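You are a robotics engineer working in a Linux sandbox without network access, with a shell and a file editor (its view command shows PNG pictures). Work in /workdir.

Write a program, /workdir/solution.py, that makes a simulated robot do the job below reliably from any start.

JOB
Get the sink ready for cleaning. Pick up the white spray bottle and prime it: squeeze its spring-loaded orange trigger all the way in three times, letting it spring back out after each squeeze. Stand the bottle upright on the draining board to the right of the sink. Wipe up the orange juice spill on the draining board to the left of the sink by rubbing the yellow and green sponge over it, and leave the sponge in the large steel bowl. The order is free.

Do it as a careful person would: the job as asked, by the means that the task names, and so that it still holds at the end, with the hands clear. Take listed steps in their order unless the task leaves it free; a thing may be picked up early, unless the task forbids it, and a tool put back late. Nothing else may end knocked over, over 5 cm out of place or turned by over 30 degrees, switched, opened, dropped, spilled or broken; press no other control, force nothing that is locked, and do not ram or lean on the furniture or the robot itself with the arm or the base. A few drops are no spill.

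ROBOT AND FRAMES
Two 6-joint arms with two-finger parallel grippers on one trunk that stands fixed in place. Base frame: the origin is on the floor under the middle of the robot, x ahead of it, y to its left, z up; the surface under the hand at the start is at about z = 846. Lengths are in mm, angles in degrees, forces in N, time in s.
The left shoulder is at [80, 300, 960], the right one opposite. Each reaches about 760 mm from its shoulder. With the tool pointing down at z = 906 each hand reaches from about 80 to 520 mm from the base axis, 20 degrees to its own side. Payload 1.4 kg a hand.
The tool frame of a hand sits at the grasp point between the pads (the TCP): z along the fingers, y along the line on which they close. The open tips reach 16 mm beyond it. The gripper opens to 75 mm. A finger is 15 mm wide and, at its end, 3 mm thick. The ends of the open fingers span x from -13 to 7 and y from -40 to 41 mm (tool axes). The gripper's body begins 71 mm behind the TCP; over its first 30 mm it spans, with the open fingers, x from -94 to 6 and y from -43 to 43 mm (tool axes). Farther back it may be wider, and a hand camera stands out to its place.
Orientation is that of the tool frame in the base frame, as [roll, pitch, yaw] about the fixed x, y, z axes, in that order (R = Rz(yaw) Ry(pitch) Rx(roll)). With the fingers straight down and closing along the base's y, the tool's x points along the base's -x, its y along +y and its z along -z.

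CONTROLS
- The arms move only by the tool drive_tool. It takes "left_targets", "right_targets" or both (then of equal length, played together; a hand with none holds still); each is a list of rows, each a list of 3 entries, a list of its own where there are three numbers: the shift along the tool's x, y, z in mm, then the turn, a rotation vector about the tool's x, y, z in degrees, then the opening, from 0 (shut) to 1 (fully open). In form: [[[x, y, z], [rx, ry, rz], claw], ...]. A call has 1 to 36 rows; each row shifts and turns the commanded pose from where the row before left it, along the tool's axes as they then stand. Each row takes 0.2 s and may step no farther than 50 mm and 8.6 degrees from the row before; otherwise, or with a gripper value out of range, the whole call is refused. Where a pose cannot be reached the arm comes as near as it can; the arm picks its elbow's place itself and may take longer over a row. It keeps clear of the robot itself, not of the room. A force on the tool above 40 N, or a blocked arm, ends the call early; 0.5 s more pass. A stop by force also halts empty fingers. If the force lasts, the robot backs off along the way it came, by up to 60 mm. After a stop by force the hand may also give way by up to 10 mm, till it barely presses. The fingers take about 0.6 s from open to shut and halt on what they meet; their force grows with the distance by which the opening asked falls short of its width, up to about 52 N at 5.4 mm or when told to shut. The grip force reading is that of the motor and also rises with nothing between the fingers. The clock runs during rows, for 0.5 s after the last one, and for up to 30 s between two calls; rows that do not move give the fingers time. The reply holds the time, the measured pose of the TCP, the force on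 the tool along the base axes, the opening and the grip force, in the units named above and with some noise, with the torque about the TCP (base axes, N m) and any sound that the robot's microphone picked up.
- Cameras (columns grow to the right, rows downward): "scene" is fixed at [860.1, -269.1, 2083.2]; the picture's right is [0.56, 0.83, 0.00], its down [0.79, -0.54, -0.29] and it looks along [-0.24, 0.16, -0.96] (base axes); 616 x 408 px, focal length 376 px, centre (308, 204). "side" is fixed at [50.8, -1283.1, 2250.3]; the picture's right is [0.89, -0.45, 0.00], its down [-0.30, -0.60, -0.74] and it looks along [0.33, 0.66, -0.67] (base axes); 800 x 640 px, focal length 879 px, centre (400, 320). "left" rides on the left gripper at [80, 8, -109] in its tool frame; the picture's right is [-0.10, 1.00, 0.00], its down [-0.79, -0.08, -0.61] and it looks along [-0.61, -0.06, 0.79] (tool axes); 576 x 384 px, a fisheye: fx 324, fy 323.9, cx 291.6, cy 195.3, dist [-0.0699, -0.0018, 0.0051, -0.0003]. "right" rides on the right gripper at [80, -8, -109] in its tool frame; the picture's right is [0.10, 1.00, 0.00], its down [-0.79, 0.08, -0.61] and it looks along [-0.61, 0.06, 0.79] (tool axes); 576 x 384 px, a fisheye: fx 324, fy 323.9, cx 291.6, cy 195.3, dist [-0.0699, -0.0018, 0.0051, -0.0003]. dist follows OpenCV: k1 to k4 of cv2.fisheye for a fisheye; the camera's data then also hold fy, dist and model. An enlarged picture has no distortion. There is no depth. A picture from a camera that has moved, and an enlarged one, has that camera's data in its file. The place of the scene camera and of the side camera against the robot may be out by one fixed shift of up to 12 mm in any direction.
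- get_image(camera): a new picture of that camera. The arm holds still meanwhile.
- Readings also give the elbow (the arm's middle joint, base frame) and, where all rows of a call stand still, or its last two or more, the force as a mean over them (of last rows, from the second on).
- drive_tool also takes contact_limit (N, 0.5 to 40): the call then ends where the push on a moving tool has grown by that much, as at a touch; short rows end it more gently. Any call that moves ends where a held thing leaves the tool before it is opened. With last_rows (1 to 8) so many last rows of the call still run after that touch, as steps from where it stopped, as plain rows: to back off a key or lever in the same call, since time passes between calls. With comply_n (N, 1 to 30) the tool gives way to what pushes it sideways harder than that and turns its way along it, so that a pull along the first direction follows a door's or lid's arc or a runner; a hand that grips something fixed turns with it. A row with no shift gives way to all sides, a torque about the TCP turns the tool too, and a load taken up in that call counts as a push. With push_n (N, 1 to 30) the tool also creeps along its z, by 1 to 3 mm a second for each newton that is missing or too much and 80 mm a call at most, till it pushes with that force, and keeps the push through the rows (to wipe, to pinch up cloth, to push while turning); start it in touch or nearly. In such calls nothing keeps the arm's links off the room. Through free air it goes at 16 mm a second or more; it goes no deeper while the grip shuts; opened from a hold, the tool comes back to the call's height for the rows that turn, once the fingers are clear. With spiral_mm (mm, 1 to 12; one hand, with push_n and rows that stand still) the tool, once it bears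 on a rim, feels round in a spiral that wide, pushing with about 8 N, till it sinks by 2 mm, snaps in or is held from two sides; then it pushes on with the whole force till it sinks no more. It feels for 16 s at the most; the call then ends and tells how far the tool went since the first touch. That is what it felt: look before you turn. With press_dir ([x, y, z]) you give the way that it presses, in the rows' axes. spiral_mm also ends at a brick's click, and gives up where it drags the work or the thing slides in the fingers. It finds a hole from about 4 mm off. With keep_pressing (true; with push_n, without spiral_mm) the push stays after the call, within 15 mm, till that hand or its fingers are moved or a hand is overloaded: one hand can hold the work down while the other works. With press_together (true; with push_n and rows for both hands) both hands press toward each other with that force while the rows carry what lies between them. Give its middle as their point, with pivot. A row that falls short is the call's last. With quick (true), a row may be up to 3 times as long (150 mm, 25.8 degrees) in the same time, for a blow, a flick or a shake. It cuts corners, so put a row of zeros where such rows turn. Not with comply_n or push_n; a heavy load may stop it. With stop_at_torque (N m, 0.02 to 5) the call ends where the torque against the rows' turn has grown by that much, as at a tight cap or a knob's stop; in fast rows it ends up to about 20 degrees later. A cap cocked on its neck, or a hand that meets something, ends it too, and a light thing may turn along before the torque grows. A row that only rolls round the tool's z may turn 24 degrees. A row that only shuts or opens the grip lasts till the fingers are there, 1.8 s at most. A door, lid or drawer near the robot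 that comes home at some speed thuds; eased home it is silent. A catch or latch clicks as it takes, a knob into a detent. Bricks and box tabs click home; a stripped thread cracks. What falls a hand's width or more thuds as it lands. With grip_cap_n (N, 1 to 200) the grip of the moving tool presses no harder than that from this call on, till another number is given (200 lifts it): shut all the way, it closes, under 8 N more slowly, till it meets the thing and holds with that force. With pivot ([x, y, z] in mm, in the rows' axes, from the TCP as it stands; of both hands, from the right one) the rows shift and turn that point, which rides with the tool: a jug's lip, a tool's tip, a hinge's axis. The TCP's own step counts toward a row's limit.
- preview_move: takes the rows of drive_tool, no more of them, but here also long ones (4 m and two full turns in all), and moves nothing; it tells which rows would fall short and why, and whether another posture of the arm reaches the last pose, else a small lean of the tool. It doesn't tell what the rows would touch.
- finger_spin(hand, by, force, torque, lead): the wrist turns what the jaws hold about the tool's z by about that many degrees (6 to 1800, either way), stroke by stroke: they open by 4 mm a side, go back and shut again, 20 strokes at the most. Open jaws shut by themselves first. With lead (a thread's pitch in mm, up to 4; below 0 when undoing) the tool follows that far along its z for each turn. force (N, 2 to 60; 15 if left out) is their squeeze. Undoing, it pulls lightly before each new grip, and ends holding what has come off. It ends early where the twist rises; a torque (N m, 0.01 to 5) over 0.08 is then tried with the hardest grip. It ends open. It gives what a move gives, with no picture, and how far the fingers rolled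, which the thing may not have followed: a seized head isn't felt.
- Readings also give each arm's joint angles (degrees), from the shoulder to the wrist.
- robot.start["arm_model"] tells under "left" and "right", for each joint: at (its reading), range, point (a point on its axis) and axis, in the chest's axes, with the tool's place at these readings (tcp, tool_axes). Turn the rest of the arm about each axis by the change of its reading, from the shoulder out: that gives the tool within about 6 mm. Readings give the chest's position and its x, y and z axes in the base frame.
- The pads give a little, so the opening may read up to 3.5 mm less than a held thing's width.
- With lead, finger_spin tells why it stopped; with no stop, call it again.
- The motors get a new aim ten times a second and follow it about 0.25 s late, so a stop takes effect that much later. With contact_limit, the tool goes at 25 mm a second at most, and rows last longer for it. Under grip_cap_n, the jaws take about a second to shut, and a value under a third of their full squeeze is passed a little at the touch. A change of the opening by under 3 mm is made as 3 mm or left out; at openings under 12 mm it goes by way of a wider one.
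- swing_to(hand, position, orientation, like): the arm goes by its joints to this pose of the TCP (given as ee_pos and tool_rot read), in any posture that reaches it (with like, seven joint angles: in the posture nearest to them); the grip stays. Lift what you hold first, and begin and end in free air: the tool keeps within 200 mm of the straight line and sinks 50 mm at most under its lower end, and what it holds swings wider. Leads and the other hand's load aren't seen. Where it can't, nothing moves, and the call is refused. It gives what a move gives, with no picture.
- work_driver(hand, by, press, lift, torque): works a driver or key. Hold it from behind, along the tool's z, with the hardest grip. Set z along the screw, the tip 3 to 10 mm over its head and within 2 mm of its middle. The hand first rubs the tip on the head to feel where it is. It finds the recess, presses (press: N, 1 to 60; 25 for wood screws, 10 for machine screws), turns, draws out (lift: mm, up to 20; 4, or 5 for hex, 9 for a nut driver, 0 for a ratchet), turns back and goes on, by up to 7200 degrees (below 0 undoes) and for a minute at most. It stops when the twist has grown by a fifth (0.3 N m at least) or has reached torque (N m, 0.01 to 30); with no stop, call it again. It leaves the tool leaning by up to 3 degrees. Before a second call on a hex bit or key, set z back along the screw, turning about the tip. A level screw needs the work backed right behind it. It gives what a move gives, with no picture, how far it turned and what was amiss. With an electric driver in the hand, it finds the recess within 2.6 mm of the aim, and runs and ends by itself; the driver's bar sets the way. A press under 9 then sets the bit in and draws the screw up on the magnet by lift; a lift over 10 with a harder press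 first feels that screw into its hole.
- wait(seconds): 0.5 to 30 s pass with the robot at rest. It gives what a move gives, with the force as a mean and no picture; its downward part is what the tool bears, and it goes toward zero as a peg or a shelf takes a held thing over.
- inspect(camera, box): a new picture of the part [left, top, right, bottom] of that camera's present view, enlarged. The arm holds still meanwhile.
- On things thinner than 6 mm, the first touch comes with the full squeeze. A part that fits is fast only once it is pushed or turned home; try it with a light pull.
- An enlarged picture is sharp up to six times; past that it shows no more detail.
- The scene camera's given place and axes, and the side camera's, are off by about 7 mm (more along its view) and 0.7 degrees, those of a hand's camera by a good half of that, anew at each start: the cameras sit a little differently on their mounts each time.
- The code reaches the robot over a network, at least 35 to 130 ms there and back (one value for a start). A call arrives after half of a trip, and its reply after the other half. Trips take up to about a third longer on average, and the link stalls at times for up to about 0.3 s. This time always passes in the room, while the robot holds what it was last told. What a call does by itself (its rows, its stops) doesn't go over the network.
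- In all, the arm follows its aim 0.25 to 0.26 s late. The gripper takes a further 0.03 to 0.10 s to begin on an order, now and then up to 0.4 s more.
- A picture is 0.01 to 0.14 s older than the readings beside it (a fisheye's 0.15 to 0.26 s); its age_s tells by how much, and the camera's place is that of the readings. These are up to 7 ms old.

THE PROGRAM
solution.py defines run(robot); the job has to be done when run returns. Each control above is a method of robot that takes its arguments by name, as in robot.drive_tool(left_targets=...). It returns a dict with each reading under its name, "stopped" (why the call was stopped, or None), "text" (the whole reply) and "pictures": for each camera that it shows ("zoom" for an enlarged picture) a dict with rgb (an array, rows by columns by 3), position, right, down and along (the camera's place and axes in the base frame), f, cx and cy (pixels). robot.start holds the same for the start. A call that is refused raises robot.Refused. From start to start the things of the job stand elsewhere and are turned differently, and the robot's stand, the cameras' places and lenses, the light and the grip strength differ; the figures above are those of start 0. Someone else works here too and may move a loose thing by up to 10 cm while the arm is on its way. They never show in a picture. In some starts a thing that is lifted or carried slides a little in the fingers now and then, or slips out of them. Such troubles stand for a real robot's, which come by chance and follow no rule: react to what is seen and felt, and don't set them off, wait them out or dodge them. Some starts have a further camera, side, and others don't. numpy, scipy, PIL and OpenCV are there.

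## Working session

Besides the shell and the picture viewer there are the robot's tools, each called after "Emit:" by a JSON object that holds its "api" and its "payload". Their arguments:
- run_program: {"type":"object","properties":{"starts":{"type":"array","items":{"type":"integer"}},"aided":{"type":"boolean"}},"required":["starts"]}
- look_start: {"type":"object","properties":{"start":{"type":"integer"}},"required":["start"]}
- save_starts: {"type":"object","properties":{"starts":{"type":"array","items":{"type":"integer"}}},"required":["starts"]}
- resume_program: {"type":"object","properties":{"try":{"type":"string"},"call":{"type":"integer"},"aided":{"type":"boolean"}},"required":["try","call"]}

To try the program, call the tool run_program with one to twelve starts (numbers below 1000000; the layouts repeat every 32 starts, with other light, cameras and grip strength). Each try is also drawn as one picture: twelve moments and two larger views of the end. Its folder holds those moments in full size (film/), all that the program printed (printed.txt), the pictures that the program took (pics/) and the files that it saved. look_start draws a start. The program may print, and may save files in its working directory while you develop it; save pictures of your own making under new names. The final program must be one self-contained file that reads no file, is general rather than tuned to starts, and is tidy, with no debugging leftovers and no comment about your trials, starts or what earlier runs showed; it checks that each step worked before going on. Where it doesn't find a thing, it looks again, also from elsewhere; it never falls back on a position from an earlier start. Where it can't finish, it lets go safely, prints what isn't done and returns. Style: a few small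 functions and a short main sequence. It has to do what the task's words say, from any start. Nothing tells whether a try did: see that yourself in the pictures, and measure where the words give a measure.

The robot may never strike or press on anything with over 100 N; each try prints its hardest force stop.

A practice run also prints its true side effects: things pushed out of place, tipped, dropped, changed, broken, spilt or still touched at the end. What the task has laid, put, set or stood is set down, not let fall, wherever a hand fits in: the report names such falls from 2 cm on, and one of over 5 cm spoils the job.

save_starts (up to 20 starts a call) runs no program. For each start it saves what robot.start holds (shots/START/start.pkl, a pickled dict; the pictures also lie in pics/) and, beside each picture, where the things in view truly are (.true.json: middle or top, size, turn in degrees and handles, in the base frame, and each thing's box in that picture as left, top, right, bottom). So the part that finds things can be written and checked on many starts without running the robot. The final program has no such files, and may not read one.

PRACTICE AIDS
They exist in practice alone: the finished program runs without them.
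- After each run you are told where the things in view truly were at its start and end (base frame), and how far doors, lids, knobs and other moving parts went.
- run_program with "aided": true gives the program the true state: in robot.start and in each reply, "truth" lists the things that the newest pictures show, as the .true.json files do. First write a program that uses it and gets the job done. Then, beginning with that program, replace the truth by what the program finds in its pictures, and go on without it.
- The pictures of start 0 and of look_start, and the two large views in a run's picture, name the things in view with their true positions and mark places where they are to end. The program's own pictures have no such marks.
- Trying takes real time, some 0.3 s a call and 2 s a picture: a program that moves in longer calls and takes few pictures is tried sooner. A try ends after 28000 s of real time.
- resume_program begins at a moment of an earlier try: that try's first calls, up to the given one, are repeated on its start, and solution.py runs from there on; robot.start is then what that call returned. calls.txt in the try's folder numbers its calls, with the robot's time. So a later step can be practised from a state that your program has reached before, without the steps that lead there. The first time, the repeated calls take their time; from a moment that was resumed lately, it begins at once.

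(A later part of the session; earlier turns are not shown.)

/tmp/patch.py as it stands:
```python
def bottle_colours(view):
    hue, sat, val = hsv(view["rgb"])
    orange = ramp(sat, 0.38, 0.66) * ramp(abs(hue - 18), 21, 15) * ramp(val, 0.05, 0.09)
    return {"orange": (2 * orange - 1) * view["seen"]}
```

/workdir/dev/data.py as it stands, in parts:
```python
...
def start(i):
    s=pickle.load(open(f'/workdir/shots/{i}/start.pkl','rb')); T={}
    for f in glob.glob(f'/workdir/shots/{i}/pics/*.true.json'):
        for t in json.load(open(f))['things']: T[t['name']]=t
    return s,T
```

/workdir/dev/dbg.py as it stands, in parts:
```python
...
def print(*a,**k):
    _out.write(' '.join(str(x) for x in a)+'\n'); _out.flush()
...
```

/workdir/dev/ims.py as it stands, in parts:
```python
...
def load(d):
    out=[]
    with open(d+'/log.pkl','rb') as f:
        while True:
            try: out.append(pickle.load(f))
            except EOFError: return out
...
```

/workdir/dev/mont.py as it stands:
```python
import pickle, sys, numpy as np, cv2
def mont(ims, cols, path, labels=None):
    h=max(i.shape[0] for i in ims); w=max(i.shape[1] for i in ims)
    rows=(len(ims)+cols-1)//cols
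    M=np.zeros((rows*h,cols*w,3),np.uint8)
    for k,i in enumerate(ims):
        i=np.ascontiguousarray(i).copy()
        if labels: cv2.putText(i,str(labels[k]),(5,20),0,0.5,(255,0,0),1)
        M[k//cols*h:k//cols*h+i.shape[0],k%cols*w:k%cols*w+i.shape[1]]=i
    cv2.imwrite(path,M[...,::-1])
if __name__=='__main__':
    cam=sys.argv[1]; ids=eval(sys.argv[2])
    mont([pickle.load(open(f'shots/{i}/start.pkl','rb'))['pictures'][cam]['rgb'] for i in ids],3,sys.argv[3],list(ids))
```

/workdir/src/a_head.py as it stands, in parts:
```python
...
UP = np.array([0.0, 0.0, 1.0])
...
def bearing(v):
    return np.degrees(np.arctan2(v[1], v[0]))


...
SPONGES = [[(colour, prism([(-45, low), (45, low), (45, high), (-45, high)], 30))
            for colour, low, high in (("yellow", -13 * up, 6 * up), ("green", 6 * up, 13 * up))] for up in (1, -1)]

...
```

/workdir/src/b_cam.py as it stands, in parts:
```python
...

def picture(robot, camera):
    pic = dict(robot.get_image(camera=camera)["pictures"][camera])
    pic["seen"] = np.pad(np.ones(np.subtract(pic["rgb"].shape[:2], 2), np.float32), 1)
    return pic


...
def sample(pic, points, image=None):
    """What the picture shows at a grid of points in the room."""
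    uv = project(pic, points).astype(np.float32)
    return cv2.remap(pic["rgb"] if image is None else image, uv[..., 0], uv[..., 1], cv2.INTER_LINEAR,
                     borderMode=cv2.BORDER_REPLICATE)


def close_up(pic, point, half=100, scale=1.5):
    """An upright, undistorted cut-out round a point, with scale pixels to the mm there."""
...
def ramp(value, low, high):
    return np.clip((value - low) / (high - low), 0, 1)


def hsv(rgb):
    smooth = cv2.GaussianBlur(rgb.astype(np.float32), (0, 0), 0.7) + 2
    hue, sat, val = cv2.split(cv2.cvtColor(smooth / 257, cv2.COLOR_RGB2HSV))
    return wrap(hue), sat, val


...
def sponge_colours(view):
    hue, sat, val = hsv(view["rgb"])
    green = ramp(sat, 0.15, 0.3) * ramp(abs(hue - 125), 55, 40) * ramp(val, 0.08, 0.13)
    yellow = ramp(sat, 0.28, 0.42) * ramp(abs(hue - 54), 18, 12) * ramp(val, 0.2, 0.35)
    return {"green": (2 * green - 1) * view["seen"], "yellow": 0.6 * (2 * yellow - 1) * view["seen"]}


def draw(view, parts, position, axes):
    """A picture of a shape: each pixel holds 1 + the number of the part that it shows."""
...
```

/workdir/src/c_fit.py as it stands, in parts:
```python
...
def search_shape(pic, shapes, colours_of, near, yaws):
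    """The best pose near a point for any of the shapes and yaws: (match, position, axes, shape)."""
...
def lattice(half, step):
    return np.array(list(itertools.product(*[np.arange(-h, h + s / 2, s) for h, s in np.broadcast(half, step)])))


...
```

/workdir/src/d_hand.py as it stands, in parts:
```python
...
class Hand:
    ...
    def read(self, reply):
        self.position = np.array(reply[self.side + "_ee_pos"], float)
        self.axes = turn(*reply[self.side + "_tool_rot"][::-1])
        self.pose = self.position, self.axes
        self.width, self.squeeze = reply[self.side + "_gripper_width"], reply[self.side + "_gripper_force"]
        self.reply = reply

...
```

```bash
cd /workdir; cat src/g_sponge.py src/h_main.py; cat dev/build.sh dev/dbg.py dev/s.sh dev/ims.py
```

```text
# ---------------------------------------------------------------- the sponge

SPONGE_GRIP = np.array([-10.0, 0.0, 11.0])  # where the hand grips, from the sponge's middle (x: away from the wrist)
SPONGE_BOX = prism([(-45, -13), (45, -13), (45, 13), (-45, 13)], 28)


def board_views(site, *places):
    """Pictures of the left draining board from places along its front."""
    for y in places:
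        site.left.go((site.sink + [-240, y, 150], aim(5, 76)))
        yield site.left.look()


def bowl_views(site):
    """Pictures of the bowl, looking past whatever the hand holds."""
    hand = site.left
    for place, yaw in (((-260, 400, 320), 3), ((-240, 330, 300), 14)):
        hand.go((site.sink + place, aim(yaw + 28 * len(hand.held), 48)))
        yield hand.look()


def survey_bowl(site):
    for pic in bowl_views(site):
        found, score = find_bowl(pic, site.bowl)
        dbg_bowl(pic, found, score)
        if score > 0.36:
            lean = Rotation.from_rotvec([-found[4], found[3], 0])
            site.bowl = site.left.position + lean.apply(found[:3] - site.left.position)
            print("levelled", site.bowl)
            return
    raise Trouble("the bowl is not seen")


def survey_sponge(site):
    for pic in board_views(site, 430, 310, 500):
        score, sponge = find_sponge(pic, site.sink + [-150, 400, 26])
        dbg_fit(site.left, "sponge", score, sponge, SPONGES[0])
        if score > 1000:
            return sponge
    raise Trouble("the sponge is not seen on the draining board")


def survey_juice(site):
    return np.vstack([find_juice(pic, site.sink) for pic in board_views(site, 300, 440)])


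def sponge_pose(sponge, yaw, pitch):
    """The hand's pose across the sponge, from that end which is nearer to a yaw."""
    yaw += wrap(2 * (yaw_of(sponge) - yaw)) / 2
    return sponge[0] + turn(yaw) @ SPONGE_GRIP, aim(yaw, pitch)


def take_sponge(site, sponge):
    """Take the sponge by its long sides; gives the hand's pitch and height there."""
    hand = site.left

    def merit(way):
        pose = sponge_pose(sponge, *way)
        return min(leeway(site, hand, pose, backed(pose, 40), backed(pose, 70, 15)), 15) - 0.3 * abs(way[1] - 54)

    way = max(itertools.product(yaw_of(sponge) + np.array([0, 180]), range(48, 85, 6)), key=merit)
    print("sponge way", way, merit(way))
    pose = sponge_pose(sponge, *way)
    hand.go(backed(pose, 90, 90), backed(pose, 70, 15))
    for back in (35, 0):
        score, position, axes, parts = search_shape(hand.look(), SPONGES, sponge_colours, sponge[0], yaw_of(sponge) + np.array([-12, 0, 12]))
        dbg_fit(hand, "sponge", score, (position, axes), parts)
        if score < 1000 or np.linalg.norm(position - sponge[0]) > 45:
            raise Trouble("the sponge is not where it was")
        sponge = position, axes
        hand.steer(backed(sponge_pose(sponge, *way), back), within=2.5, step=12)
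    hand.grip(0.38)
    if hand.squeeze < 2.5:
        raise Trouble("the fingers did not close on the sponge")
    hand.held = [(1.12 * SPONGE_BOX - SPONGE_GRIP) @ aim(0, way[1])]
    dbg_state(hand, "gripped")
    height = hand.position[2]
    hand.go(backed(hand.goal, 0, 20), backed(hand.goal, 50, 60), step=20)
    return way[1], height


def rub(site, juice, pitch, height):
    """Press the sponge on the board and rub it to and fro over the juice."""
    hand = site.left
    low, high = juice.min(0), juice.max(0)
    middle, reach = (low + high) / 2, np.maximum((high - low) / 2, 25)
    spots = [np.r_[middle[:2] + [x * (reach[0] - 10), y * reach[1]], height]
             for x, y in ((-1, -1), (-1, 1), (0, -1), (0, 1), (1, -1), (1, 1), (0, -1), (0, 1), (-1, -1), (-1, 1))]

    def strokes(yaw):
        return [(spot + toward(yaw) * SPONGE_GRIP[0], aim(yaw, pitch)) for spot in spots]

    yaw = max(range(-60, 61, 10), key=lambda yaw: leeway(site, hand, *strokes(yaw)))
    poses = strokes(yaw)
    print("rub", yaw, leeway(site, hand, *poses))
    hand.go(backed(poses[0], 50, 60), backed(poses[0], 20, 20))
    hand.go(poses[0], step=8)
    hand.force = -6 * UP
    hand.go(*poses, step=18)
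    dbg_state(hand, "rub")
    hand.relax()
    hand.go(poses[-1], backed(poses[-1], 20, 20), backed(poses[-1], 50, 60), step=20)


def plan_drop(site):
    """The poses on the way into the bowl; at the last the sponge touches it and lies as low as may be."""
    hand = site.left
    radial = bearing(site.bowl - [60, 300, 0])
    touching = np.vstack([hand.held[0], prism([(7, 12), (-5, 15)], 40)])
    plans = []
    for yaw, pitch, roll, out in itertools.product(range(-40, 21, 10), range(30, 56, 5), range(-80, 81, 20), (-50, -25, 0, 25)):
        axes, spot = aim(radial + yaw, pitch, roll), out * toward(radial)
        points = spot + touching @ axes.T
        spot[2] = (np.interp(np.hypot(points[:, 0], points[:, 1]), *BOWL.T) - points[:, 2]).max()
        pose = site.bowl + spot, axes
        way = [backed(pose, 100, 130), backed(pose, 40, 50), pose]
        sag = (spot + axes @ hand.held[0].mean(0))[2] - BOWL[0][1] - 13
        if sag < 45:
            plans.append((min(leeway(site, hand, *way), 15) - 0.5 * sag, way, (yaw, pitch, roll, out, sag)))
    print("drop", max(plans, key=lambda plan: plan[0])[::2])
    return max(plans, key=lambda plan: plan[0])[1]


def lay_sponge(site):
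    hand = site.left
    survey_bowl(site)
    high, near, down = plan_drop(site)
    hand.go(high)
    hand.steer(near, within=5)
    hand.go(backed(down, 0, -25), step=8)
    hand.go(hand.pose)
    dbg_state(hand, "down")
    hand.grip(1)
    hand.held = []
    dbg_state(hand, "open")
    hand.go(near, high, step=20)
    hand.relax()


def sponge_in_bowl(site):
    for pic in bowl_views(site):
        top = top_view(pic, site.bowl + (BOWL[0][1] + 26) * UP, (130, 130), 2)
        area = 4 * np.sum(np.maximum(*sponge_colours(top).values()) > 0.3)
        print("inbowl", area); note("inbowl", pic=pic, im=top["rgb"][::-1, ::-1])
        if area > 1500:
            return True
    return False


def sponge_move(site):
    """Wipe the spill and lay the sponge in the bowl. True if both is done."""
    if site.wiped and sponge_in_bowl(site):
        return True
    grip = take_sponge(site, survey_sponge(site))
    for rounds in range(5):
        juice = survey_juice(site)
        site.wiped = site.wiped or rounds > 0 and len(juice) < 5
        if site.wiped:
            break
        rub(site, juice, *grip)
    lay_sponge(site)
    return False


# ---------------------------------------------------------------- the job

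def set_up(robot):
    """Take the hands out of the way, and place the sink and the bowl."""
    site = SimpleNamespace(left=Hand(robot, "left"), right=Hand(robot, "right"), squeezes=0, wiped=False)
    top = (site.left.position[2] + site.right.position[2]) / 2 - 37
    for hand in (site.left, site.right):
        hand.go((hand.position + [-60, 0, 25], hand.axes))
        park(hand)
        hand.calibrate()
    sinks = [find_sink(picture(robot, camera)) for camera in ("scene", "side") if camera in robot.start["pictures"]]
    print("sink", sinks, TRUTH.get("right draining board"), "lens", site.left.lens_error, site.right.lens_error)
    best = max(score for _, score in sinks)
    site.sink = np.r_[np.mean([sink[:2] for sink, score in sinks if score > best - 0.15], 0), top]
    site.bowl = site.sink + [50, 400, 144]
    survey_bowl(site)
    park(site.left)
    return site


def keep_at(site, move, tries):
    """Repeat a move till it finds its work done; after any trouble, let go and look afresh."""
    for _ in range(tries):
        try:
            if move(site):
                return True
        except Trouble as trouble:
            print("TROUBLE", trouble)
            dbg_zoom(site.left.robot, site.sink, "trouble", 400)
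            for hand in (site.left, site.right):
                let_go(hand)
    return False


def run(robot):
    site = set_up(robot)
    for move, tries in ((bottle_move, 8), (sponge_move, 5)):
        print("RESULT", move.__name__, keep_at(site, move, tries))
        for hand in (site.left, site.right):
            park(hand)
cd /workdir; cat src/[a-y]_*.py dev/dbg.py $1 > solution.py; python3 -m py_compile solution.py

# ---- development logging
import pickle, time as _time
np.set_printoptions(precision=1,suppress=True,linewidth=170)
_out=open('dbg.txt','w')
def print(*a,**k):
    _out.write(' '.join(str(x) for x in a)+'\n'); _out.flush()
_log=open('log.pkl','wb')
def note(tag,**k):
    pickle.dump((tag,k),_log); _log.flush()
def _eul(A): return Rotation.from_matrix(A@turn(0,-90)).as_euler('ZYX',degrees=True)
TRUTH={}
def _truth(r):
    for t in r.get('truth',[]): TRUTH[t['name']]=t
_drive=Hand.drive
def _d(self,rows,**o):
    try: _drive(self,rows,**o)
    finally:
        r=self.reply; _truth(r)
        extra=[l for l in r['text'].split('\n') if not l.startswith(('left_','right_','time','chest','left joints allow','right joints allow'))]
        if len(rows)>1 or extra or any(rows[0][0]): print(f"  {self.side[0]} t{r['time']:.1f} n{len(rows)} p{self.position} e{_eul(self.axes)} lag{self.command[0]-self.position} {_eul(self.command[1])-_eul(self.axes)} w{self.width} g{r[self.side+'_gripper_force']} f{np.array(r[self.side+'_ft_force'])}",o or '',extra or '')
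Hand.drive=_d
_picture=picture
def picture(robot,camera):
    r=robot.get_image(camera=camera); _truth(r)
    pic=_picture(SimpleNamespace(get_image=lambda camera:r),camera); return pic
_look=Hand.look
def _l(self):
    self.pic=_look(self); return self.pic
Hand.look=_l
def overlay(view,parts,P,A):
    c=draw(view,parts,P,A); im=view['rgb'].copy(); im[view['seen']<.5]//=2; im[cv2.morphologyEx(c,cv2.MORPH_GRADIENT,np.ones((2,2)))>0]=[255,0,255]; return im
def dbg_fit(hand,tag,score,pose,parts=None):
    if pose is None: print(tag,hand.side,'none'); note(tag,pic=hand.pic,im=hand.pic['rgb'][::-1,::-1],hp=hand.pose); return
    P,A=pose; t=TRUTH.get('sponge' if parts else 'spray bottle',{})
    print(tag,hand.side,'score',round(score),P,'yaw',bearing(A[:,0]).round(1),'in tool',(P-hand.position)@hand.axes,'truth',t.get('centre'),t.get('yaw'),t.get('tilt'))
    note(tag,pic=hand.pic,im=overlay(close_up(hand.pic,P,80,2),parts or BOTTLE,P,A),P=P,A=A,hp=hand.pose,score=score)
def dbg_zoom(robot,p,tag,h=70):
    for cam in('side','scene'):
        if cam in robot.start['pictures']:
            pic=robot.start['pictures'][cam]; u,v=project(pic,p); k=h*pic['f']/np.linalg.norm(p-pic['position'])*1.3
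            try: r=robot.inspect(camera=cam,box=[int(u-k),int(v-k),int(u+k),int(v+k)]); note(tag,im=r['pictures']['zoom']['rgb'])
            except Exception as e: print('zoom',e)
            break
def dbg_pinch(site,bottle):
    if 'truth' not in site.left.robot.start: return
    pic=site.left.look(); print('trigger',TRUTH.get('spray bottle trigger',{}).get('now'),site.left.width,TRUTH.get('spray bottle'))
    note('pinch',pic=pic,im=close_up(pic,bottle[0],80,2)['rgb'],hp=site.left.pose,P=bottle[0],A=bottle[1])
def dbg_state(hand,tag):
    if 'truth' not in hand.robot.start: return
    pic=picture(hand.robot,hand.side); b=TRUTH.get('spray bottle',{}); sp=TRUTH.get('sponge',{})
    print(tag,hand.position,'bottle',[b.get(k) for k in ('centre','yaw','tilt')],'sponge',sp.get('centre'),[c[2] for c in sp.get('corners',[])],'bowl',[TRUTH.get('large steel bowl',{}).get(k) for k in('centre','tilt')])
    if tag!='rub': note(tag,im=pic['rgb'][::-1,::-1])
def dbg_juice(pic,top,juice):
    im=top['rgb'].copy(); im[top['seen']<.99]//=2; im[cv2.morphologyEx(np.uint8(juice),cv2.MORPH_GRADIENT,np.ones((2,2)))>0]=[255,0,255]
    P=top['grid'][juice]; print('juice',len(P)*4,'mm2',*((P.min(0),P.max(0)) if len(P) else ())); note('juice',pic=pic,im=cv2.resize(im[::-1,::-1],None,fx=2,fy=2))
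def dbg_bowl(pic,B,s):
    im=pic['rgb'].copy(); im[pic['seen']<.5]//=2; ring=drum((0,203,203),count=60); ring[:,2]+=ring[:,:2]@B[3:]
    for u,v in project(pic,ring+B[:3]): cv2.circle(im,(int(u),int(v)),1,(255,0,255),-1)
    print('bowl',B[:3],B[3:]*57,round(s,2),TRUTH.get('large steel bowl',{}).get('centre')); note('bowl',pic=pic,im=im[::-1,::-1],B=B)
# summary of the last batch (or the given glob)
cd /workdir; g=${1:-$(ls runs | tail -1 | cut -d_ -f1)}
for d in runs/$g*; do echo "== $d"; grep -E "${2:-TROUBLE|RESULT|stopped|out of reach|^plan|^survey|^trigger [1-9]|^bowl|^juice|^drop|^rub [0-9-]|^open|^stood|thud|way|^inbowl}" $d/dbg.txt | sed -E "s/np.float64//g; s/\{'name.*//; s/([0-9]\.[0-9]{1})[0-9]+/\1/g; s/^  (. t[0-9.]+).*\]  *(\{.*\})? *\[/  \1 [/; s/in tool \[[^]]*\]//; s/\.0([],  ])/\1/g; s/  +/ /g; s/; the commanded.*//" | cut -c1-${3:-130}; done
import sys,pickle,glob,cv2; sys.path.insert(0,'/workdir/dev')
from mont import mont
def load(d):
    out=[]
    with open(d+'/log.pkl','rb') as f:
        while True:
            try: out.append(pickle.load(f))
            except EOFError: return out
if __name__=='__main__':
    ds=[sorted(glob.glob('/workdir/runs/*'))[-1]] if sys.argv[1]=='last' else sorted(glob.glob('/workdir/runs/'+sys.argv[1]))
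    L=[]
    for d in ds:
        M=[(d.split('start')[-1]+' '+t,k) for t,k in load(d) if 'im' in k]
        if len(sys.argv)>2 and sys.argv[2]:
            M=[m for m in M if any(w in m[0] for w in sys.argv[2][1:].split(','))] if sys.argv[2][0]==':' else [M[i] for i in eval(sys.argv[2],{'n':len(M)})]
        L+=M
    S=int(sys.argv[3]) if len(sys.argv)>3 else 250
    ims=[cv2.resize(k['im'],None,fx=S/max(k['im'].shape),fy=S/max(k['im'].shape),interpolation=cv2.INTER_AREA) for t,k in L]
    mont(ims,min(len(ims),1500//S),'/workdir/dev/m.png',[t for t,k in L]); print(ds,len(L))
```

View /workdir/start0/pics/000_side.png

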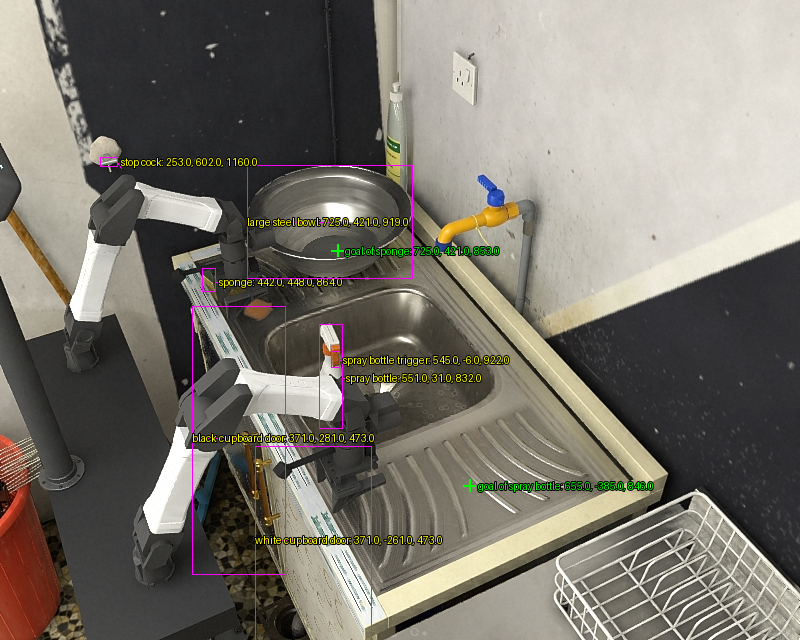

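```bash
cd /workdir; cat dev/data.py | head -40; python3 - <<'E'
import json
for t in json.load(open('shots/0/pics/000_scene.true.json')) if __import__('os').path.exists('shots/0/pics/000_scene.true.json') else []:
    print(t)
E
ls shots/0 shots/0/* | head -30
```

```text
import pickle, json, glob, numpy as np
def start(i):
    s=pickle.load(open(f'/workdir/shots/{i}/start.pkl','rb')); T={}
    for f in glob.glob(f'/workdir/shots/{i}/pics/*.true.json'):
        for t in json.load(open(f))['things']: T[t['name']]=t
    return s,T
time_s
things
shots/0/start.pkl

shots/0:
pics
start.pkl

shots/0/pics:
000_left.json
000_left.png
000_left.true.json
000_right.json
000_right.png
000_right.true.json
000_scene.json
000_scene.png
000_scene.true.json
000_side.json
000_side.png
000_side.true.json
```

```bash
cd /workdir; sh dev/s.sh 015 '^sponge|^gripped|TROUBLE' 190 | head -70; python3 dev/ims.py '015*' ':sponge' 215
```

```text
== runs/015_start0
sponge left score 5233 [438.5 449.5 870.3] yaw 17.7 truth [442, 448, 864] None None
sponge way ((17.6), 54) 15.0
sponge left score 1465 [451.3 450.7 860.2] yaw 16.7 truth [442, 448, 864] None None
sponge left score 2553 [509.9 448.9 771.9] yaw -81.5 truth [442, 448, 864] None None
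TROUBLE the sponge is not where it was
sponge left score 5304 [438.5 449.7 869.9] yaw 17.7 truth [442, 448, 864] None None
sponge way ((17.7), 54) 15.0
sponge left score 1530 [451.3 451.7 860. ] yaw 16.8 truth [442, 448, 864] None None
sponge left score 2096 [510.7 448.9 772.2] yaw 86.1 truth [442, 448, 864] None None
TROUBLE the sponge is not where it was
sponge left score 5241 [438.3 449.6 870.1] yaw 17.8 truth [442, 448, 864] None None
sponge way ((17.7), 54) 15.0
sponge left score 1544 [450.9 451.4 860.1] yaw 17.1 truth [442, 448, 864] None None
sponge left score 1718 [504.2 443.2 780.9] yaw 85.1 truth [442, 448, 864] None None
TROUBLE the sponge is not where it was
sponge left score 5218 [438.7 449.6 869.9] yaw 17.8 truth [442, 448, 864] None None
sponge way ((17.7), 54) 15.0
sponge left score 1534 [450.4 452.7 860.5] yaw 17.3 truth [442, 448, 864] None None
sponge left score 1375 [496.1 447. 787.2] yaw 83.1 truth [442, 448, 864] None None
TROUBLE the sponge is not where it was
sponge left score 5311 [438.3 449.5 870.2] yaw 17.6 truth [442, 448, 864] None None
sponge way ((17.6), 54) 15.0
sponge left score 1587 [450.5 453. 860. ] yaw 18 truth [442, 448, 864] None None
sponge left score 2577 [515.4 456.4 769. ] yaw -80.8 truth [442, 448, 864] None None
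TROUBLE the sponge is not where it was
== runs/015_start1
TROUBLE the right hand was stopped in row 7 (right hand): the held thing left the tool
sponge left score 3684 [365.7 369.1 886.7] yaw 89.9 truth [376, 363, 862] None None
sponge way ((89.9), 54) 9.6
sponge left score 1703 [370.5 341.9 889.3] yaw 87.7 truth [376, 363, 862] None None
sponge left score 3156 [373. 342.5 877.6] yaw 87.5 truth [376, 363, 862] None None
TROUBLE the left hand was stopped in row 1 (left hand): the held thing left the tool
sponge left score 3694 [369.2 376.2 885.4] yaw 85.9 truth [379, 370, 862] None None
sponge way ((85.9), 54) 14.0
sponge left score 1748 [372.2 346.3 891.4] yaw 85.2 truth [379, 370, 862] None None
sponge left score 3082 [374.9 350.1 877.9] yaw 85.6 truth [379, 370, 862] None None
TROUBLE the left hand was stopped in row 2 (left hand): the held thing left the tool
sponge left score 3593 [372. 383.3 885.6] yaw 80.2 truth [381, 378, 862] None None
sponge way ((80.2), 54) 15.0
sponge left score 1578 [374.6 354.2 890.7] yaw 81.5 truth [381, 378, 862] None None
sponge left score 3141 [376.4 357.5 878.5] yaw 80.3 truth [381, 378, 862] None None
TROUBLE the left hand was stopped in row 1 (left hand): the held thing left the tool
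== runs/015_start4
TROUBLE the left hand was stopped in row 12 (left hand): the held thing left the tool
TROUBLE the right hand was stopped in row 7 (right hand): the held thing left the tool
TROUBLE the right hand was stopped in row 14 (right hand): the arm was blocked
== runs/015_start5
sponge left score 5841 [440.5 467.3 871.8] yaw 85.6 truth [446, 470, 863] None None
sponge way ((85.5), 54) 15.0
sponge left score 2581 [443.9 466.7 866.6] yaw 84.9 truth [446, 470, 863] None None
sponge left score 1423 [433.4 428.6 825.5] yaw 78 truth [446, 470, 863] None None
TROUBLE the sponge is not where it was
sponge left score 5837 [440.6 467.6 872.1] yaw 85.7 truth [446, 470, 863] None None
sponge way ((85.7), 54) 15.0
sponge left score 2409 [444. 466.9 866.3] yaw 85.8 truth [446, 470, 863] None None
sponge left score 1493 [434.3 433.4 821.9] yaw 81.9 truth [446, 470, 863] None None
TROUBLE the sponge is not where it was
sponge left score 5839 [440.9 467.8 872. ] yaw 85.7 truth [446, 470, 863] None None
sponge way ((85.6), 54) 15.0
sponge left score 2455 [444.3 466.3 866.8] yaw 85.4 truth [446, 470, 863] None None
sponge left score 1550 [434.3 436.5 820.4] yaw 80 truth [446, 470, 863] None None
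TROUBLE the sponge is not where it was
sponge left score 5817 [440.9 467.5 871.4] yaw 86.1 truth [446, 470, 863] None None
sponge way ((86.0), 54) 15.0
sponge left score 2454 [444. 466.5 866.2] yaw 85 truth [446, 470, 863] None None
sponge left score 1483 [433.3 426.6 826.3] yaw 78.3 truth [446, 470, 863] None None
TROUBLE the sponge is not where it was
sponge left score 5820 [440.7 467.5 871.8] yaw 85.5 truth [446, 470, 863] None None
sponge way ((85.5), 54) 15.0
['/workdir/runs/015_start0', '/workdir/runs/015_start1', '/workdir/runs/015_start4', '/workdir/runs/015_start5', '/workdir/runs/015_start7', '/workdir/runs/015_start8'] 39
```

View /workdir/dev/m.png

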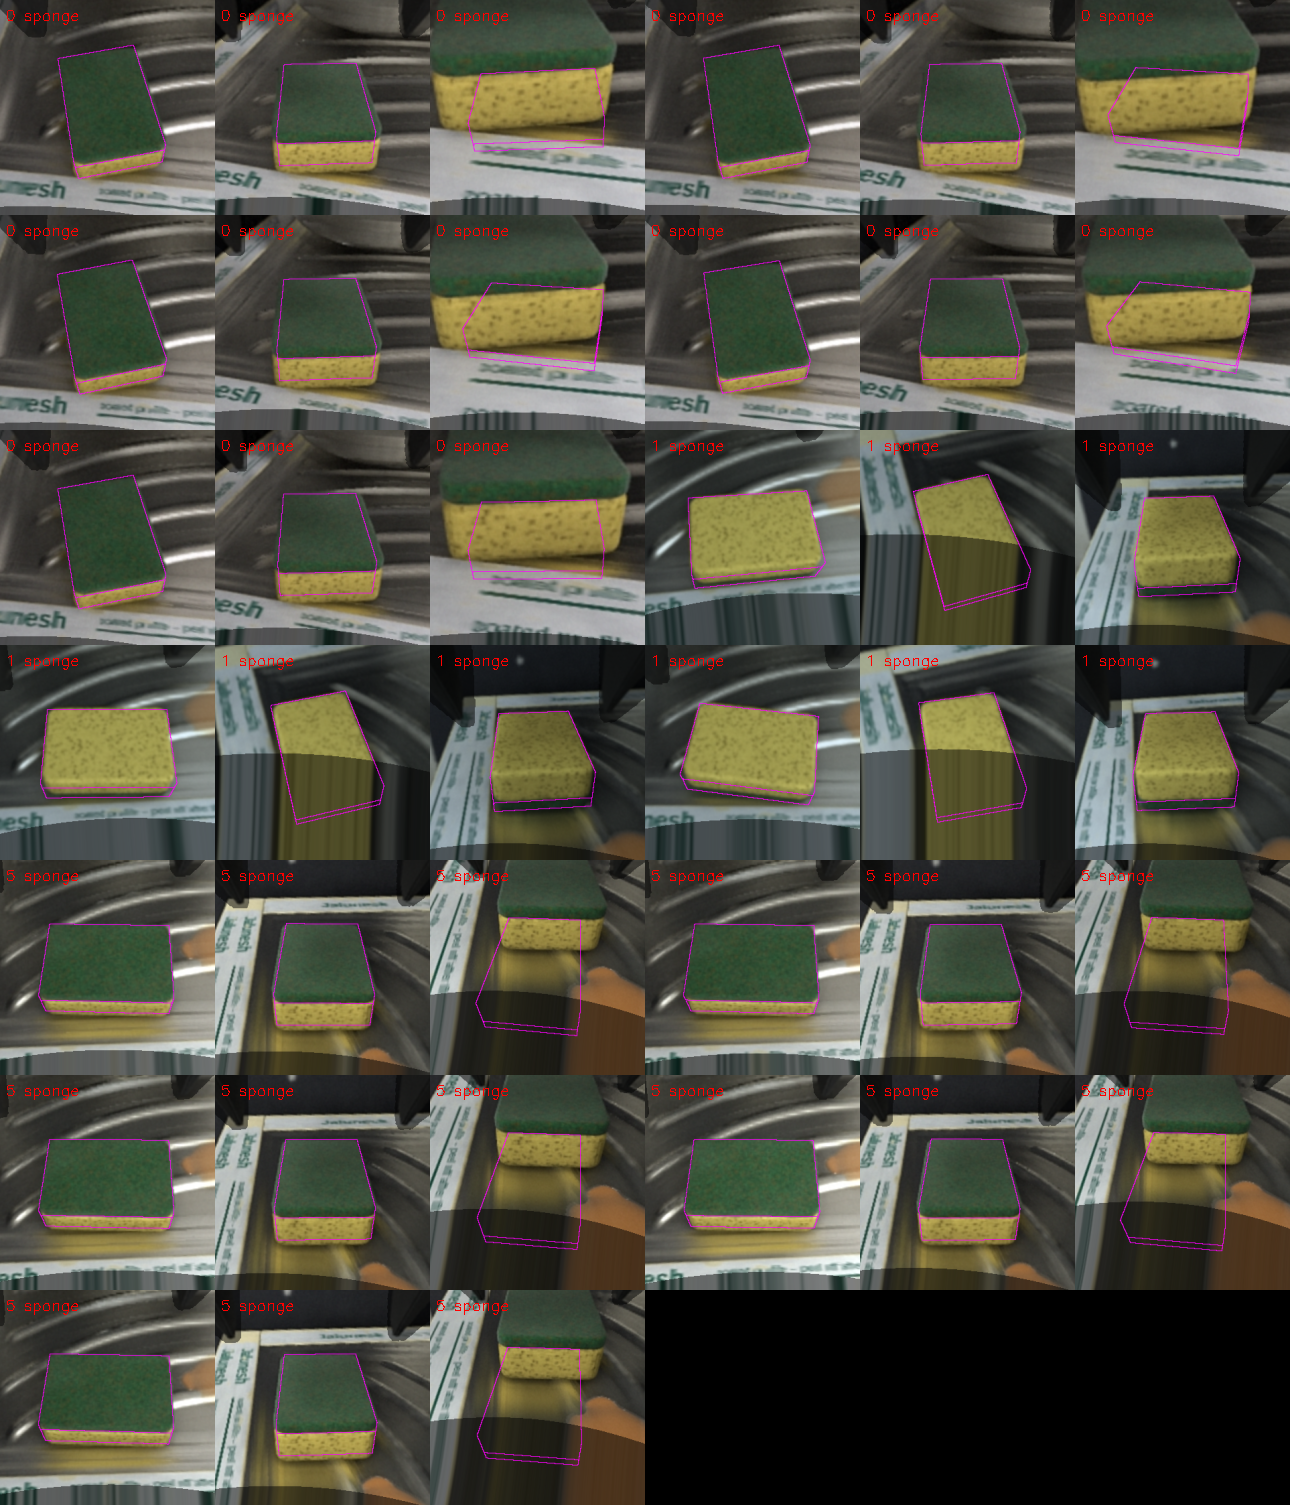

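```bash
cd /workdir; python3 - <<'E'
import sys; sys.path.insert(0,'dev')
from data import start
import numpy as np
for i in list(range(0,31)):
    s,T=start(i); sp=T.get('sponge'); b=T.get('right draining board'); bw=T.get('large steel bowl'); j=[v for k,v in T.items() if 'juice' in k or 'spill' in k]
    if i==0: print(sp); print(T.keys()); print(j); print(bw); print(b)
    S=np.array(b['centre'])+[0,385,0]
    if sp is None: print(i,'none'); continue
    C=np.array(sp['corners']); 
    e=C[1]-C[0]; e2=C[2]-C[1]
    if np.linalg.norm(e2)>np.linalg.norm(e): e=e2
    print(i,S[:2],(np.array(sp['centre'])-S).round(),round(np.degrees(np.arctan2(e[1],e[0]))%180),'bowl',(np.array(bw['centre'])-S).round()[:2], 'bottle',(np.array(T['spray bottle']['centre'])-S).round()[:2],T['spray bottle'].get('yaw'))
E
```

```text
{'name': 'sponge', 'centre': [442.0, 448.0, 864.0], 'corners': [[494.0, 432.0, 875.0], [477.0, 489.0, 876.0], [390.0, 464.0, 852.0], [408.0, 406.0, 851.0]], 'top_z': 881.0, 'box': [463, 113, 565, 276]}
dict_keys(['spray bottle', 'spray bottle trigger', 'right draining board', 'sponge', 'large steel bowl', 'black cupboard door', 'white cupboard door', 'stop cock'])
[]
{'name': 'large steel bowl', 'centre': [725.0, 421.0, 919.0], 'size': [407.0, 407.0, 145.0], 'yaw': -90.0, 'tilt': 0, 'foot_top_z': [846.0, 992.0], 'box': [372, 282, 607, 462]}
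{'name': 'right draining board', 'top': [655.0, -385.0, 846.0], 'size': [250.0, 440.0], 'yaw': -90.0}Traceback (most recent call last):
  File "<stdin>", line 7, in <module>
KeyError: 'centre'
```

```bash
cd /workdir; python3 - <<'E'
import sys; sys.path.insert(0,'dev')
from data import start
import numpy as np
for i in list(range(0,31)):
    s,T=start(i); sp=T.get('sponge'); b=T.get('right draining board'); bw=T.get('large steel bowl')
    S=np.array(b['top'])+[0,385,0]
    if sp is None: print(i,'none'); continue
    C=np.array(sp['corners']); 
    e=C[1]-C[0]; e2=C[2]-C[1]
    if np.linalg.norm(e2)>np.linalg.norm(e): e=e2
    print(i,S[:2].astype(int),(np.array(sp['centre'])-S).astype(int),'top',int(sp['top_z']-S[2]),round(np.degrees(np.arctan2(e[1],e[0]))%180),'bowl',(np.array(bw['centre'])-S).astype(int)[:2], 'bottle',(np.array(T['spray bottle']['centre'])-S).astype(int)[:2],int((T['spray bottle'].get('yaw')+360)%360-180))
E
```

```text
0 [655   0] [-213  448   18] top 35 16 bowl [ 70 421] bottle [-104   31] -98
1 [605 -50] [-229  413   16] top 32 89 bowl [ 70 421] bottle [-148   58] -90
2 [605  50] [-192  496   17] top 32 76 bowl [ 70 421] bottle [-143   58] 60
3 [605   0] [-192  464   17] top 32 73 bowl [ 70 421] bottle [-104   66] -3
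4 [655  50] [-220  506   17] top 32 93 bowl [ 55 427] bottle [37 60] 21
5 [655  50] [-209  420   17] top 32 86 bowl [ 70 421] bottle [ 41 -12] -125
6 [605 -50] [-208  493   17] top 32 66 bowl [ 70 421] bottle [-25  -4] -42
7 [605  50] [-208  517   18] top 36 99 bowl [ 70 421] bottle [34 44] 159
8 [655 100] [-188  426   17] top 32 98 bowl [ 70 421] bottle [-35   4] -152
9 [605 100] [-210  499   17] top 32 120 bowl [ 70 421] bottle [-106  -73] -91
10 [605   0] [-207  461   17] top 32 44 bowl [ 70 421] bottle [-22  -5] 41
11 [605 -50] [-195  500   17] top 32 103 bowl [ 70 421] bottle [-96  64] 84
12 [655  50] [-202  511   17] top 34 156 bowl [ 70 421] bottle [-86  19] 71
13 [655  50] [-223  465   17] top 32 101 bowl [ 70 421] bottle [-26  87] -148
14 [605  50] [-205  459   17] top 32 168 bowl [ 70 421] bottle [-50 -53] -154
15 [605  50] [-211  412   17] top 32 7 bowl [ 65 427] bottle [-106   54] -128
16 [605 100] [-207  499   17] top 32 172 bowl [ 70 421] bottle [-3  8] 174
17 [605  50] [-216  435   16] top 32 105 bowl [ 70 421] bottle [-83  -6] -76
18 [605  50] [-199  411   16] top 32 36 bowl [ 70 421] bottle [-69 -84] -174
19 [655  50] [-219  413   16] top 32 92 bowl [ 70 421] bottle [ -8 -94] 79
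20 [655   0] [-210  423   17] top 32 169 bowl [ 70 421] bottle [-96   3] -76
21 [605 -50] [-212  451   17] top 32 126 bowl [ 70 421] bottle [-29 -67] 43
22 [605  50] [-200  465   17] top 32 167 bowl [ 70 421] bottle [-37 -57] -37
23 [605  50] [-205  459   17] top 32 38 bowl [ 70 421] bottle [-41 -43] 60
24 [605  50] [-199  499   17] top 32 179 bowl [ 70 421] bottle [-89 -18] 48
25 [605 100] [-208  488   17] top 32 39 bowl [ 70 421] bottle [-49 -66] 153
26 [605  50] [-196  505   18] top 35 67 bowl [ 70 421] bottle [  13 -117] -79
27 [655  50] [-206  502   17] top 33 67 bowl [ 70 421] bottle [ 53 -22] 176
28 [605  50] [-207  501   17] top 32 26 bowl [ 70 421] bottle [-91  58] 58
29 [655  50] [-216  498   18] top 35 130 bowl [ 70 421] bottle [-96 -90] -40
30 [605 -50] [-211  472   17] top 34 39 bowl [ 70 421] bottle [-16 -79] -28
```

```bash
cd /workdir; cat dev/tf.py; cat > dev/ts.py <<'E'
import sys,glob,os; sys.path.insert(0,'/workdir/dev')
for f in sorted(glob.glob('/workdir/src/[a-g]_*.py')): exec(open(f).read())
from ims import load
from mont import mont
np.set_printoptions(precision=2,suppress=True,linewidth=170)
L=[]
for d in sorted(glob.glob('/workdir/runs/01[345]*')):
    M=[k for t,k in load(d) if t=='sponge' and 'P' in k][:3]
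    if not M: continue
    P=M[0]['P']
    for k in M:
        top=P+13*UP+lattice((20,12,0),4)@M[0]['A'].T
        px=sample(k['pic'],top[None]); h,s,v=hsv(px)
        print(d[-10:],px[0].mean(0),[np.percentile(x,[10,50,90]) for x in (h,s,v)])
E
python3 dev/ts.py
```

```text
# offline refit of logged bottle looks
import pickle,sys,time,glob,os; sys.path.insert(0,'dev')
exec(''.join(open(f).read() for f in sorted(glob.glob('src/[a-f]_*.py'))))
from mont import mont
from ims import load
from multiprocessing import Pool
cv2.setNumThreads(1)
np.set_printoptions(precision=1,suppress=True,linewidth=150)
if os.path.exists('/tmp/patch.py'): exec(open('/tmp/patch.py').read())
def overlay(view,parts,P,A):
    c=draw(view,parts,P,A); im=view['rgb'].copy(); im[view['seen']<.5]//=2; im[cv2.morphologyEx(c,cv2.MORPH_GRADIENT,np.ones((2,2)))>0]=[255,0,255]; return im
def job(d):
    lines=[l for l in open(d+'/dbg.txt') if l.startswith(('survey','sight'))]
    L=[(t,k) for t,k in load(d) if t in('sight','survey')]
    out=[];prior=None;last=None
    for (t,k),l in zip(L,lines):
        if 'P' not in k: continue
        tr=eval(l.split('truth ')[1].split(']')[0]+']'); ty=float(l.split()[-2])+180 
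        tr=np.array(tr)+[0,0,85]; t0=time.time()
        side=l.split()[1]
        if t=='survey':
            s,(P,A)=find_bottle(k['pic'],np.r_[k['P'][:2],917],(60,60))
        else:
            if tr[2]>940 and prior[0][2]<940: prior=(tr+[10,-5,8],turn(36))
            s,P,A,_=search_shape(k['pic'],[BOTTLE],bottle_colours,prior[0],yaw_of(prior)+np.array([-12,0,12]))
        prior=P,A
        out.append((f"{d.split('start')[1]} {t} {side} s{s:.0f} ({k['score']:.0f}) err{P-tr} ({k['P']-tr}) yaw{wrap(yaw_of(prior)-ty):.0f} ({wrap(yaw_of((0,k['A']))-ty):.0f}) d{np.linalg.norm(P-k['pic']['position']):.0f} {time.time()-t0:.1f}s",overlay(close_up(k['pic'],P,75,1.0),BOTTLE,P,A)))
        if len(out)>=int(os.environ.get('N',12)): break
    return out
if __name__=='__main__':
    ds=sorted(sum((glob.glob('runs/'+g) for g in sys.argv[1:]),[]))
    with Pool(2) as p: R=sum(p.map(job,ds,1),[])
    for i,(l,_) in enumerate(R): print(i,l)
    mont([im for _,im in R],10,'dev/m.png',list(range(len(R))))
13_start10 [45.65 67.32 40.81] [array([102.55, 109.04, 114.91]), array([0.37, 0.38, 0.4 ]), array([0.26, 0.27, 0.28])]
13_start10 [46.35 59.83 40.49] [array([ 97.81, 101.89, 106.66]), array([0.3 , 0.31, 0.33]), array([0.23, 0.24, 0.25])]
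13_start10 [41.79 50.09 36.34] [array([ 89.78,  95.48, 102.34]), array([0.25, 0.26, 0.27]), array([0.19, 0.2 , 0.22])]
015_start0 [45.39 67.65 44.7 ] [array([111.23, 118.23, 125.15]), array([0.31, 0.33, 0.36]), array([0.26, 0.27, 0.28])]
015_start0 [57.04 72.47 55.69] [array([108.65, 115.81, 122.23]), array([0.2 , 0.23, 0.25]), array([0.27, 0.29, 0.31])]
015_start0 [50.47 59.42 49.01] [array([105.49, 110.83, 118.38]), array([0.15, 0.17, 0.19]), array([0.22, 0.23, 0.26])]
015_start1 [152.68 147.77  75.16] [array([55.7 , 56.23, 56.71]), array([0.5 , 0.5 , 0.51]), array([0.59, 0.6 , 0.62])]
015_start1 [133.87 129.45  65.97] [array([55.5 , 55.95, 56.88]), array([0.49, 0.51, 0.52]), array([0.48, 0.56, 0.58])]
015_start1 [ 99.74 100.39  71.91] [array([-160.88,   54.7 ,  164.48]), array([0.08, 0.33, 0.53]), array([0.16, 0.46, 0.59])]
015_start5 [51.91 79.79 51.12] [array([110.07, 118.94, 125.73]), array([0.35, 0.36, 0.39]), array([0.31, 0.32, 0.33])]
015_start5 [58.75 76.84 57.86] [array([112.75, 117.42, 121.29]), array([0.22, 0.24, 0.26]), array([0.29, 0.3 , 0.33])]
015_start5 [55.4  67.69 54.69] [array([111.99, 116.81, 121.96]), array([0.18, 0.19, 0.2 ]), array([0.26, 0.27, 0.28])]
```

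```bash
cd /workdir; cat > dev/ts.py <<'E'
import sys,glob,os; sys.path.insert(0,'/workdir/dev')
for f in sorted(glob.glob('/workdir/src/[a-g]_*.py')): exec(open(f).read())
from ims import load
from mont import mont
np.set_printoptions(precision=2,suppress=True,linewidth=170)
def cast(rgb):
    px=cv2.blur(rgb,(5,5))[::4,::4].reshape(-1,3).astype(float); px=px[(px.min(1)>30)&(px.max(1)<240)]
    return np.median(px/px.mean(1,keepdims=True),0)
for d in sorted(glob.glob('/workdir/runs/01[345]*')):
    M=[(t,k) for t,k in load(d) if 'pic' in k]
    print(d[-10:],*[t[:2]+str(cast(k['pic']['rgb'])) for t,k in M[::max(1,len(M)//6)][:7]])
E
python3 dev/ts.py
```

```text
13_start10 sc[1.04 1.   0.96] bo[1.06 1.01 0.92] ju[1.07 1.02 0.91] sp[1.07 1.02 0.91] sp[1.06 1.02 0.92] sp[1.06 1.02 0.9 ] ju[1.07 1.02 0.9 ]
014_start0 sc[1.05 1.01 0.94] su[1.04 1.01 0.94] si[1.04 1.   0.96] si[1.04 1.   0.96] si[1.04 1.   0.95] su[1.04 1.01 0.94] si[1.03 1.01 0.95]
014_start1 sc[1.   1.01 0.98] su[1.08 1.   0.92] si[0.97 1.03 1.01] si[0.96 1.03 1.01] si[0.96 1.03 1.01] su[1.08 1.   0.92] si[1.08 1.   0.92]
014_start4 sc[1.05 1.   0.94] su[1.03 1.   0.96] si[1.01 1.01 0.98]
014_start5 sc[1.01 1.02 0.97] su[1.04 1.03 0.93]
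014_start7 sc[0.98 1.02 0.99] si[1.08 1.   0.93] si[1.09 1.   0.92] si[1.03 1.   0.97] si[1.03 1.   0.97] si[1.06 0.99 0.94]
014_start8 sc[1.   1.02 0.98] si[1.02 0.99 0.99] si[1.   1.01 0.99] si[1.   1.01 0.99] si[1.   1.01 0.99] su[1.01 0.99 1.  ] su[1.01 1.01 0.98]
015_start0 bo[1.03 1.   0.97] si[1.04 1.   0.95] si[1.05 1.02 0.93] pi[1.03 1.   0.97] sp[1.03 1.01 0.96] sp[1.04 1.01 0.95] sp[1.03 1.01 0.95]
015_start1 bo[0.95 1.02 1.03] si[0.97 1.03 1.01] si[1.08 1.   0.92] si[1.08 1.   0.91] pi[0.96 1.02 1.02] sp[0.96 1.03 1.01] sp[0.97 1.03 1.  ]
015_start4 bo[1.01 1.01 0.99] si[1.01 1.01 0.98] si[1.01 1.01 0.98] su[1.03 1.   0.96] si[1.01 1.   0.99] si[1.02 1.   0.98] si[1.01 1.   0.99]
015_start5 bo[1.01 1.01 0.99] su[1.04 1.03 0.93] si[1.03 1.02 0.95] si[1.01 1.01 0.97] sp[1.02 1.02 0.96] sp[1.02 1.02 0.96] sp[1.02 1.02 0.96]
015_start7 bo[1.07 0.99 0.94] su[1.03 1.   0.96] si[1.07 0.99 0.93] si[1.08 1.   0.92] si[1.08 1.   0.92] si[1.09 1.   0.92] su[1.03 1.   0.97]
015_start8 bo[1.   0.98 1.01] su[1.01 1.01 0.98] si[1.   0.99 1.01] si[1.   0.99 1.01] si[1.01 0.99 1.  ] si[1.02 0.99 0.99] su[1.01 1.01 0.98]
```

```bash
cd /workdir; python3 - <<'E'
import re
p='src/b_cam.py'; s=open(p).read()
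s=s.replace('''def picture(robot, camera):
    pic = dict(robot.get_image(camera=camera)["pictures"][camera])
''','''def balanced(rgb):
    """The picture without its colour cast; most of what the cameras see is grey."""
    pixels = cv2.blur(rgb, (5, 5))[::4, ::4].reshape(-1, 3) + 1.0
    pixels = np.vstack([pixels[(pixels.min(1) > 30) & (pixels.max(1) < 240)], np.ones(3)])
    return np.uint8(np.clip(rgb / np.median(pixels / pixels.mean(1, keepdims=True), 0), 0, 255))


def picture(robot, camera):
    pic = dict(robot.get_image(camera=camera)["pictures"][camera])
    pic["rgb"] = balanced(pic["rgb"])
''')
s=s.replace('green = ramp(sat, 0.15, 0.3) * ramp(abs(hue - 125), 55, 40) * ramp(val, 0.08, 0.13)','green = ramp(sat, 0.08, 0.17) * ramp(abs(hue - 125), 45, 30) * ramp(val, 0.06, 0.11)')
s=s.replace('yellow = ramp(sat, 0.28, 0.42) * ramp(abs(hue - 54), 18, 12) * ramp(val, 0.2, 0.35)','yellow = ramp(sat, 0.28, 0.42) * ramp(abs(hue - 54), 18, 12) * ramp(val, 0.2, 0.35)')
open(p,'w').write(s)
p='src/a_head.py'; s=open(p).read()
s=s.replace('(("yellow", -13 * up, 6 * up), ("green", 6 * up, 13 * up))','(("yellow", -15 * up, 7 * up), ("green", 7 * up, 15 * up))')
open(p,'w').write(s)
E
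cat > dev/ts.py <<'E'
import sys,glob,os,time; sys.path.insert(0,'/workdir/dev')
for f in sorted(glob.glob('/workdir/src/[a-g]_*.py')): exec(open(f).read())
from ims import load
from mont import mont
np.set_printoptions(precision=1,suppress=True,linewidth=170)
def overlay(view,parts,P,A):
    c=draw(view,parts,P,A); im=view['rgb'].copy(); im[view['seen']<.5]//=2; im[cv2.morphologyEx(c,cv2.MORPH_GRADIENT,np.ones((2,2)))>0]=[255,0,255]; return im
R=[]
for d in sorted(glob.glob('/workdir/runs/01[345]*')):
    M=[k for t,k in load(d) if t=='sponge' and 'P' in k][:3]
    for i,k in enumerate(M):
        pic=k['pic']; pic['rgb']=balanced(pic['rgb']); t0=time.time()
        if i==0: s,P,A,parts=search_shape(pic,SPONGES,sponge_colours,k['P'],range(0,180,15))
        else: s,P,A,parts=search_shape(pic,[parts],sponge_colours,P,bearing(A[:,0])+np.array([-12,0,12]))
        print(d[-10:],round(s),P,round(bearing(A[:,0])),k['P'],round(time.time()-t0,1))
        v=close_up(pic,P,80,1.5); R.append(overlay(v,parts,P,A)); c=sponge_colours(v); R.append(np.uint8(np.dstack([c['yellow']/.6,c['green'],0*c['green']])*127+127))
mont(R,6,'dev/m.png',['']*len(R))
E
python3 dev/ts.py
```

```text
13_start10 5633 [402.2 465.1 881.5] 41 [401.5 465.1 883.3] 5.4
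13_start10 4945 [396.3 462.2 880.1] 42 [395.8 461.6 881.6] 1.8
13_start10 4550 [395.1 463.5 876.8] 42 [394.2 462.7 878.5] 1.5
015_start0 5531 [437.7 449.3 870.3] 17 [438.5 449.5 870.3] 5.4
015_start0 4320 [438.9 447.6 869.6] 17 [451.3 450.7 860.2] 1.5
015_start0 3389 [441.6 447.6 868.1] 17 [509.9 448.9 771.9] 1.6
015_start1 3627 [367.6 368.9 882.6] 89 [365.7 369.1 886.7] 4.7
015_start1 1696 [370.4 341.9 887.4] 88 [370.5 341.9 889.3] 1.1
015_start1 3389 [373.3 346.5 874.5] 87 [373.  342.5 877.6] 1.1
015_start5 6072 [439.3 467.4 872.2] 86 [440.5 467.3 871.8] 5.0
015_start5 4454 [442.9 462.7 868.6] 86 [443.9 466.7 866.6] 1.4
015_start5 3881 [444.  464.6 866.3] 86 [433.4 428.6 825.5] 1.5
```

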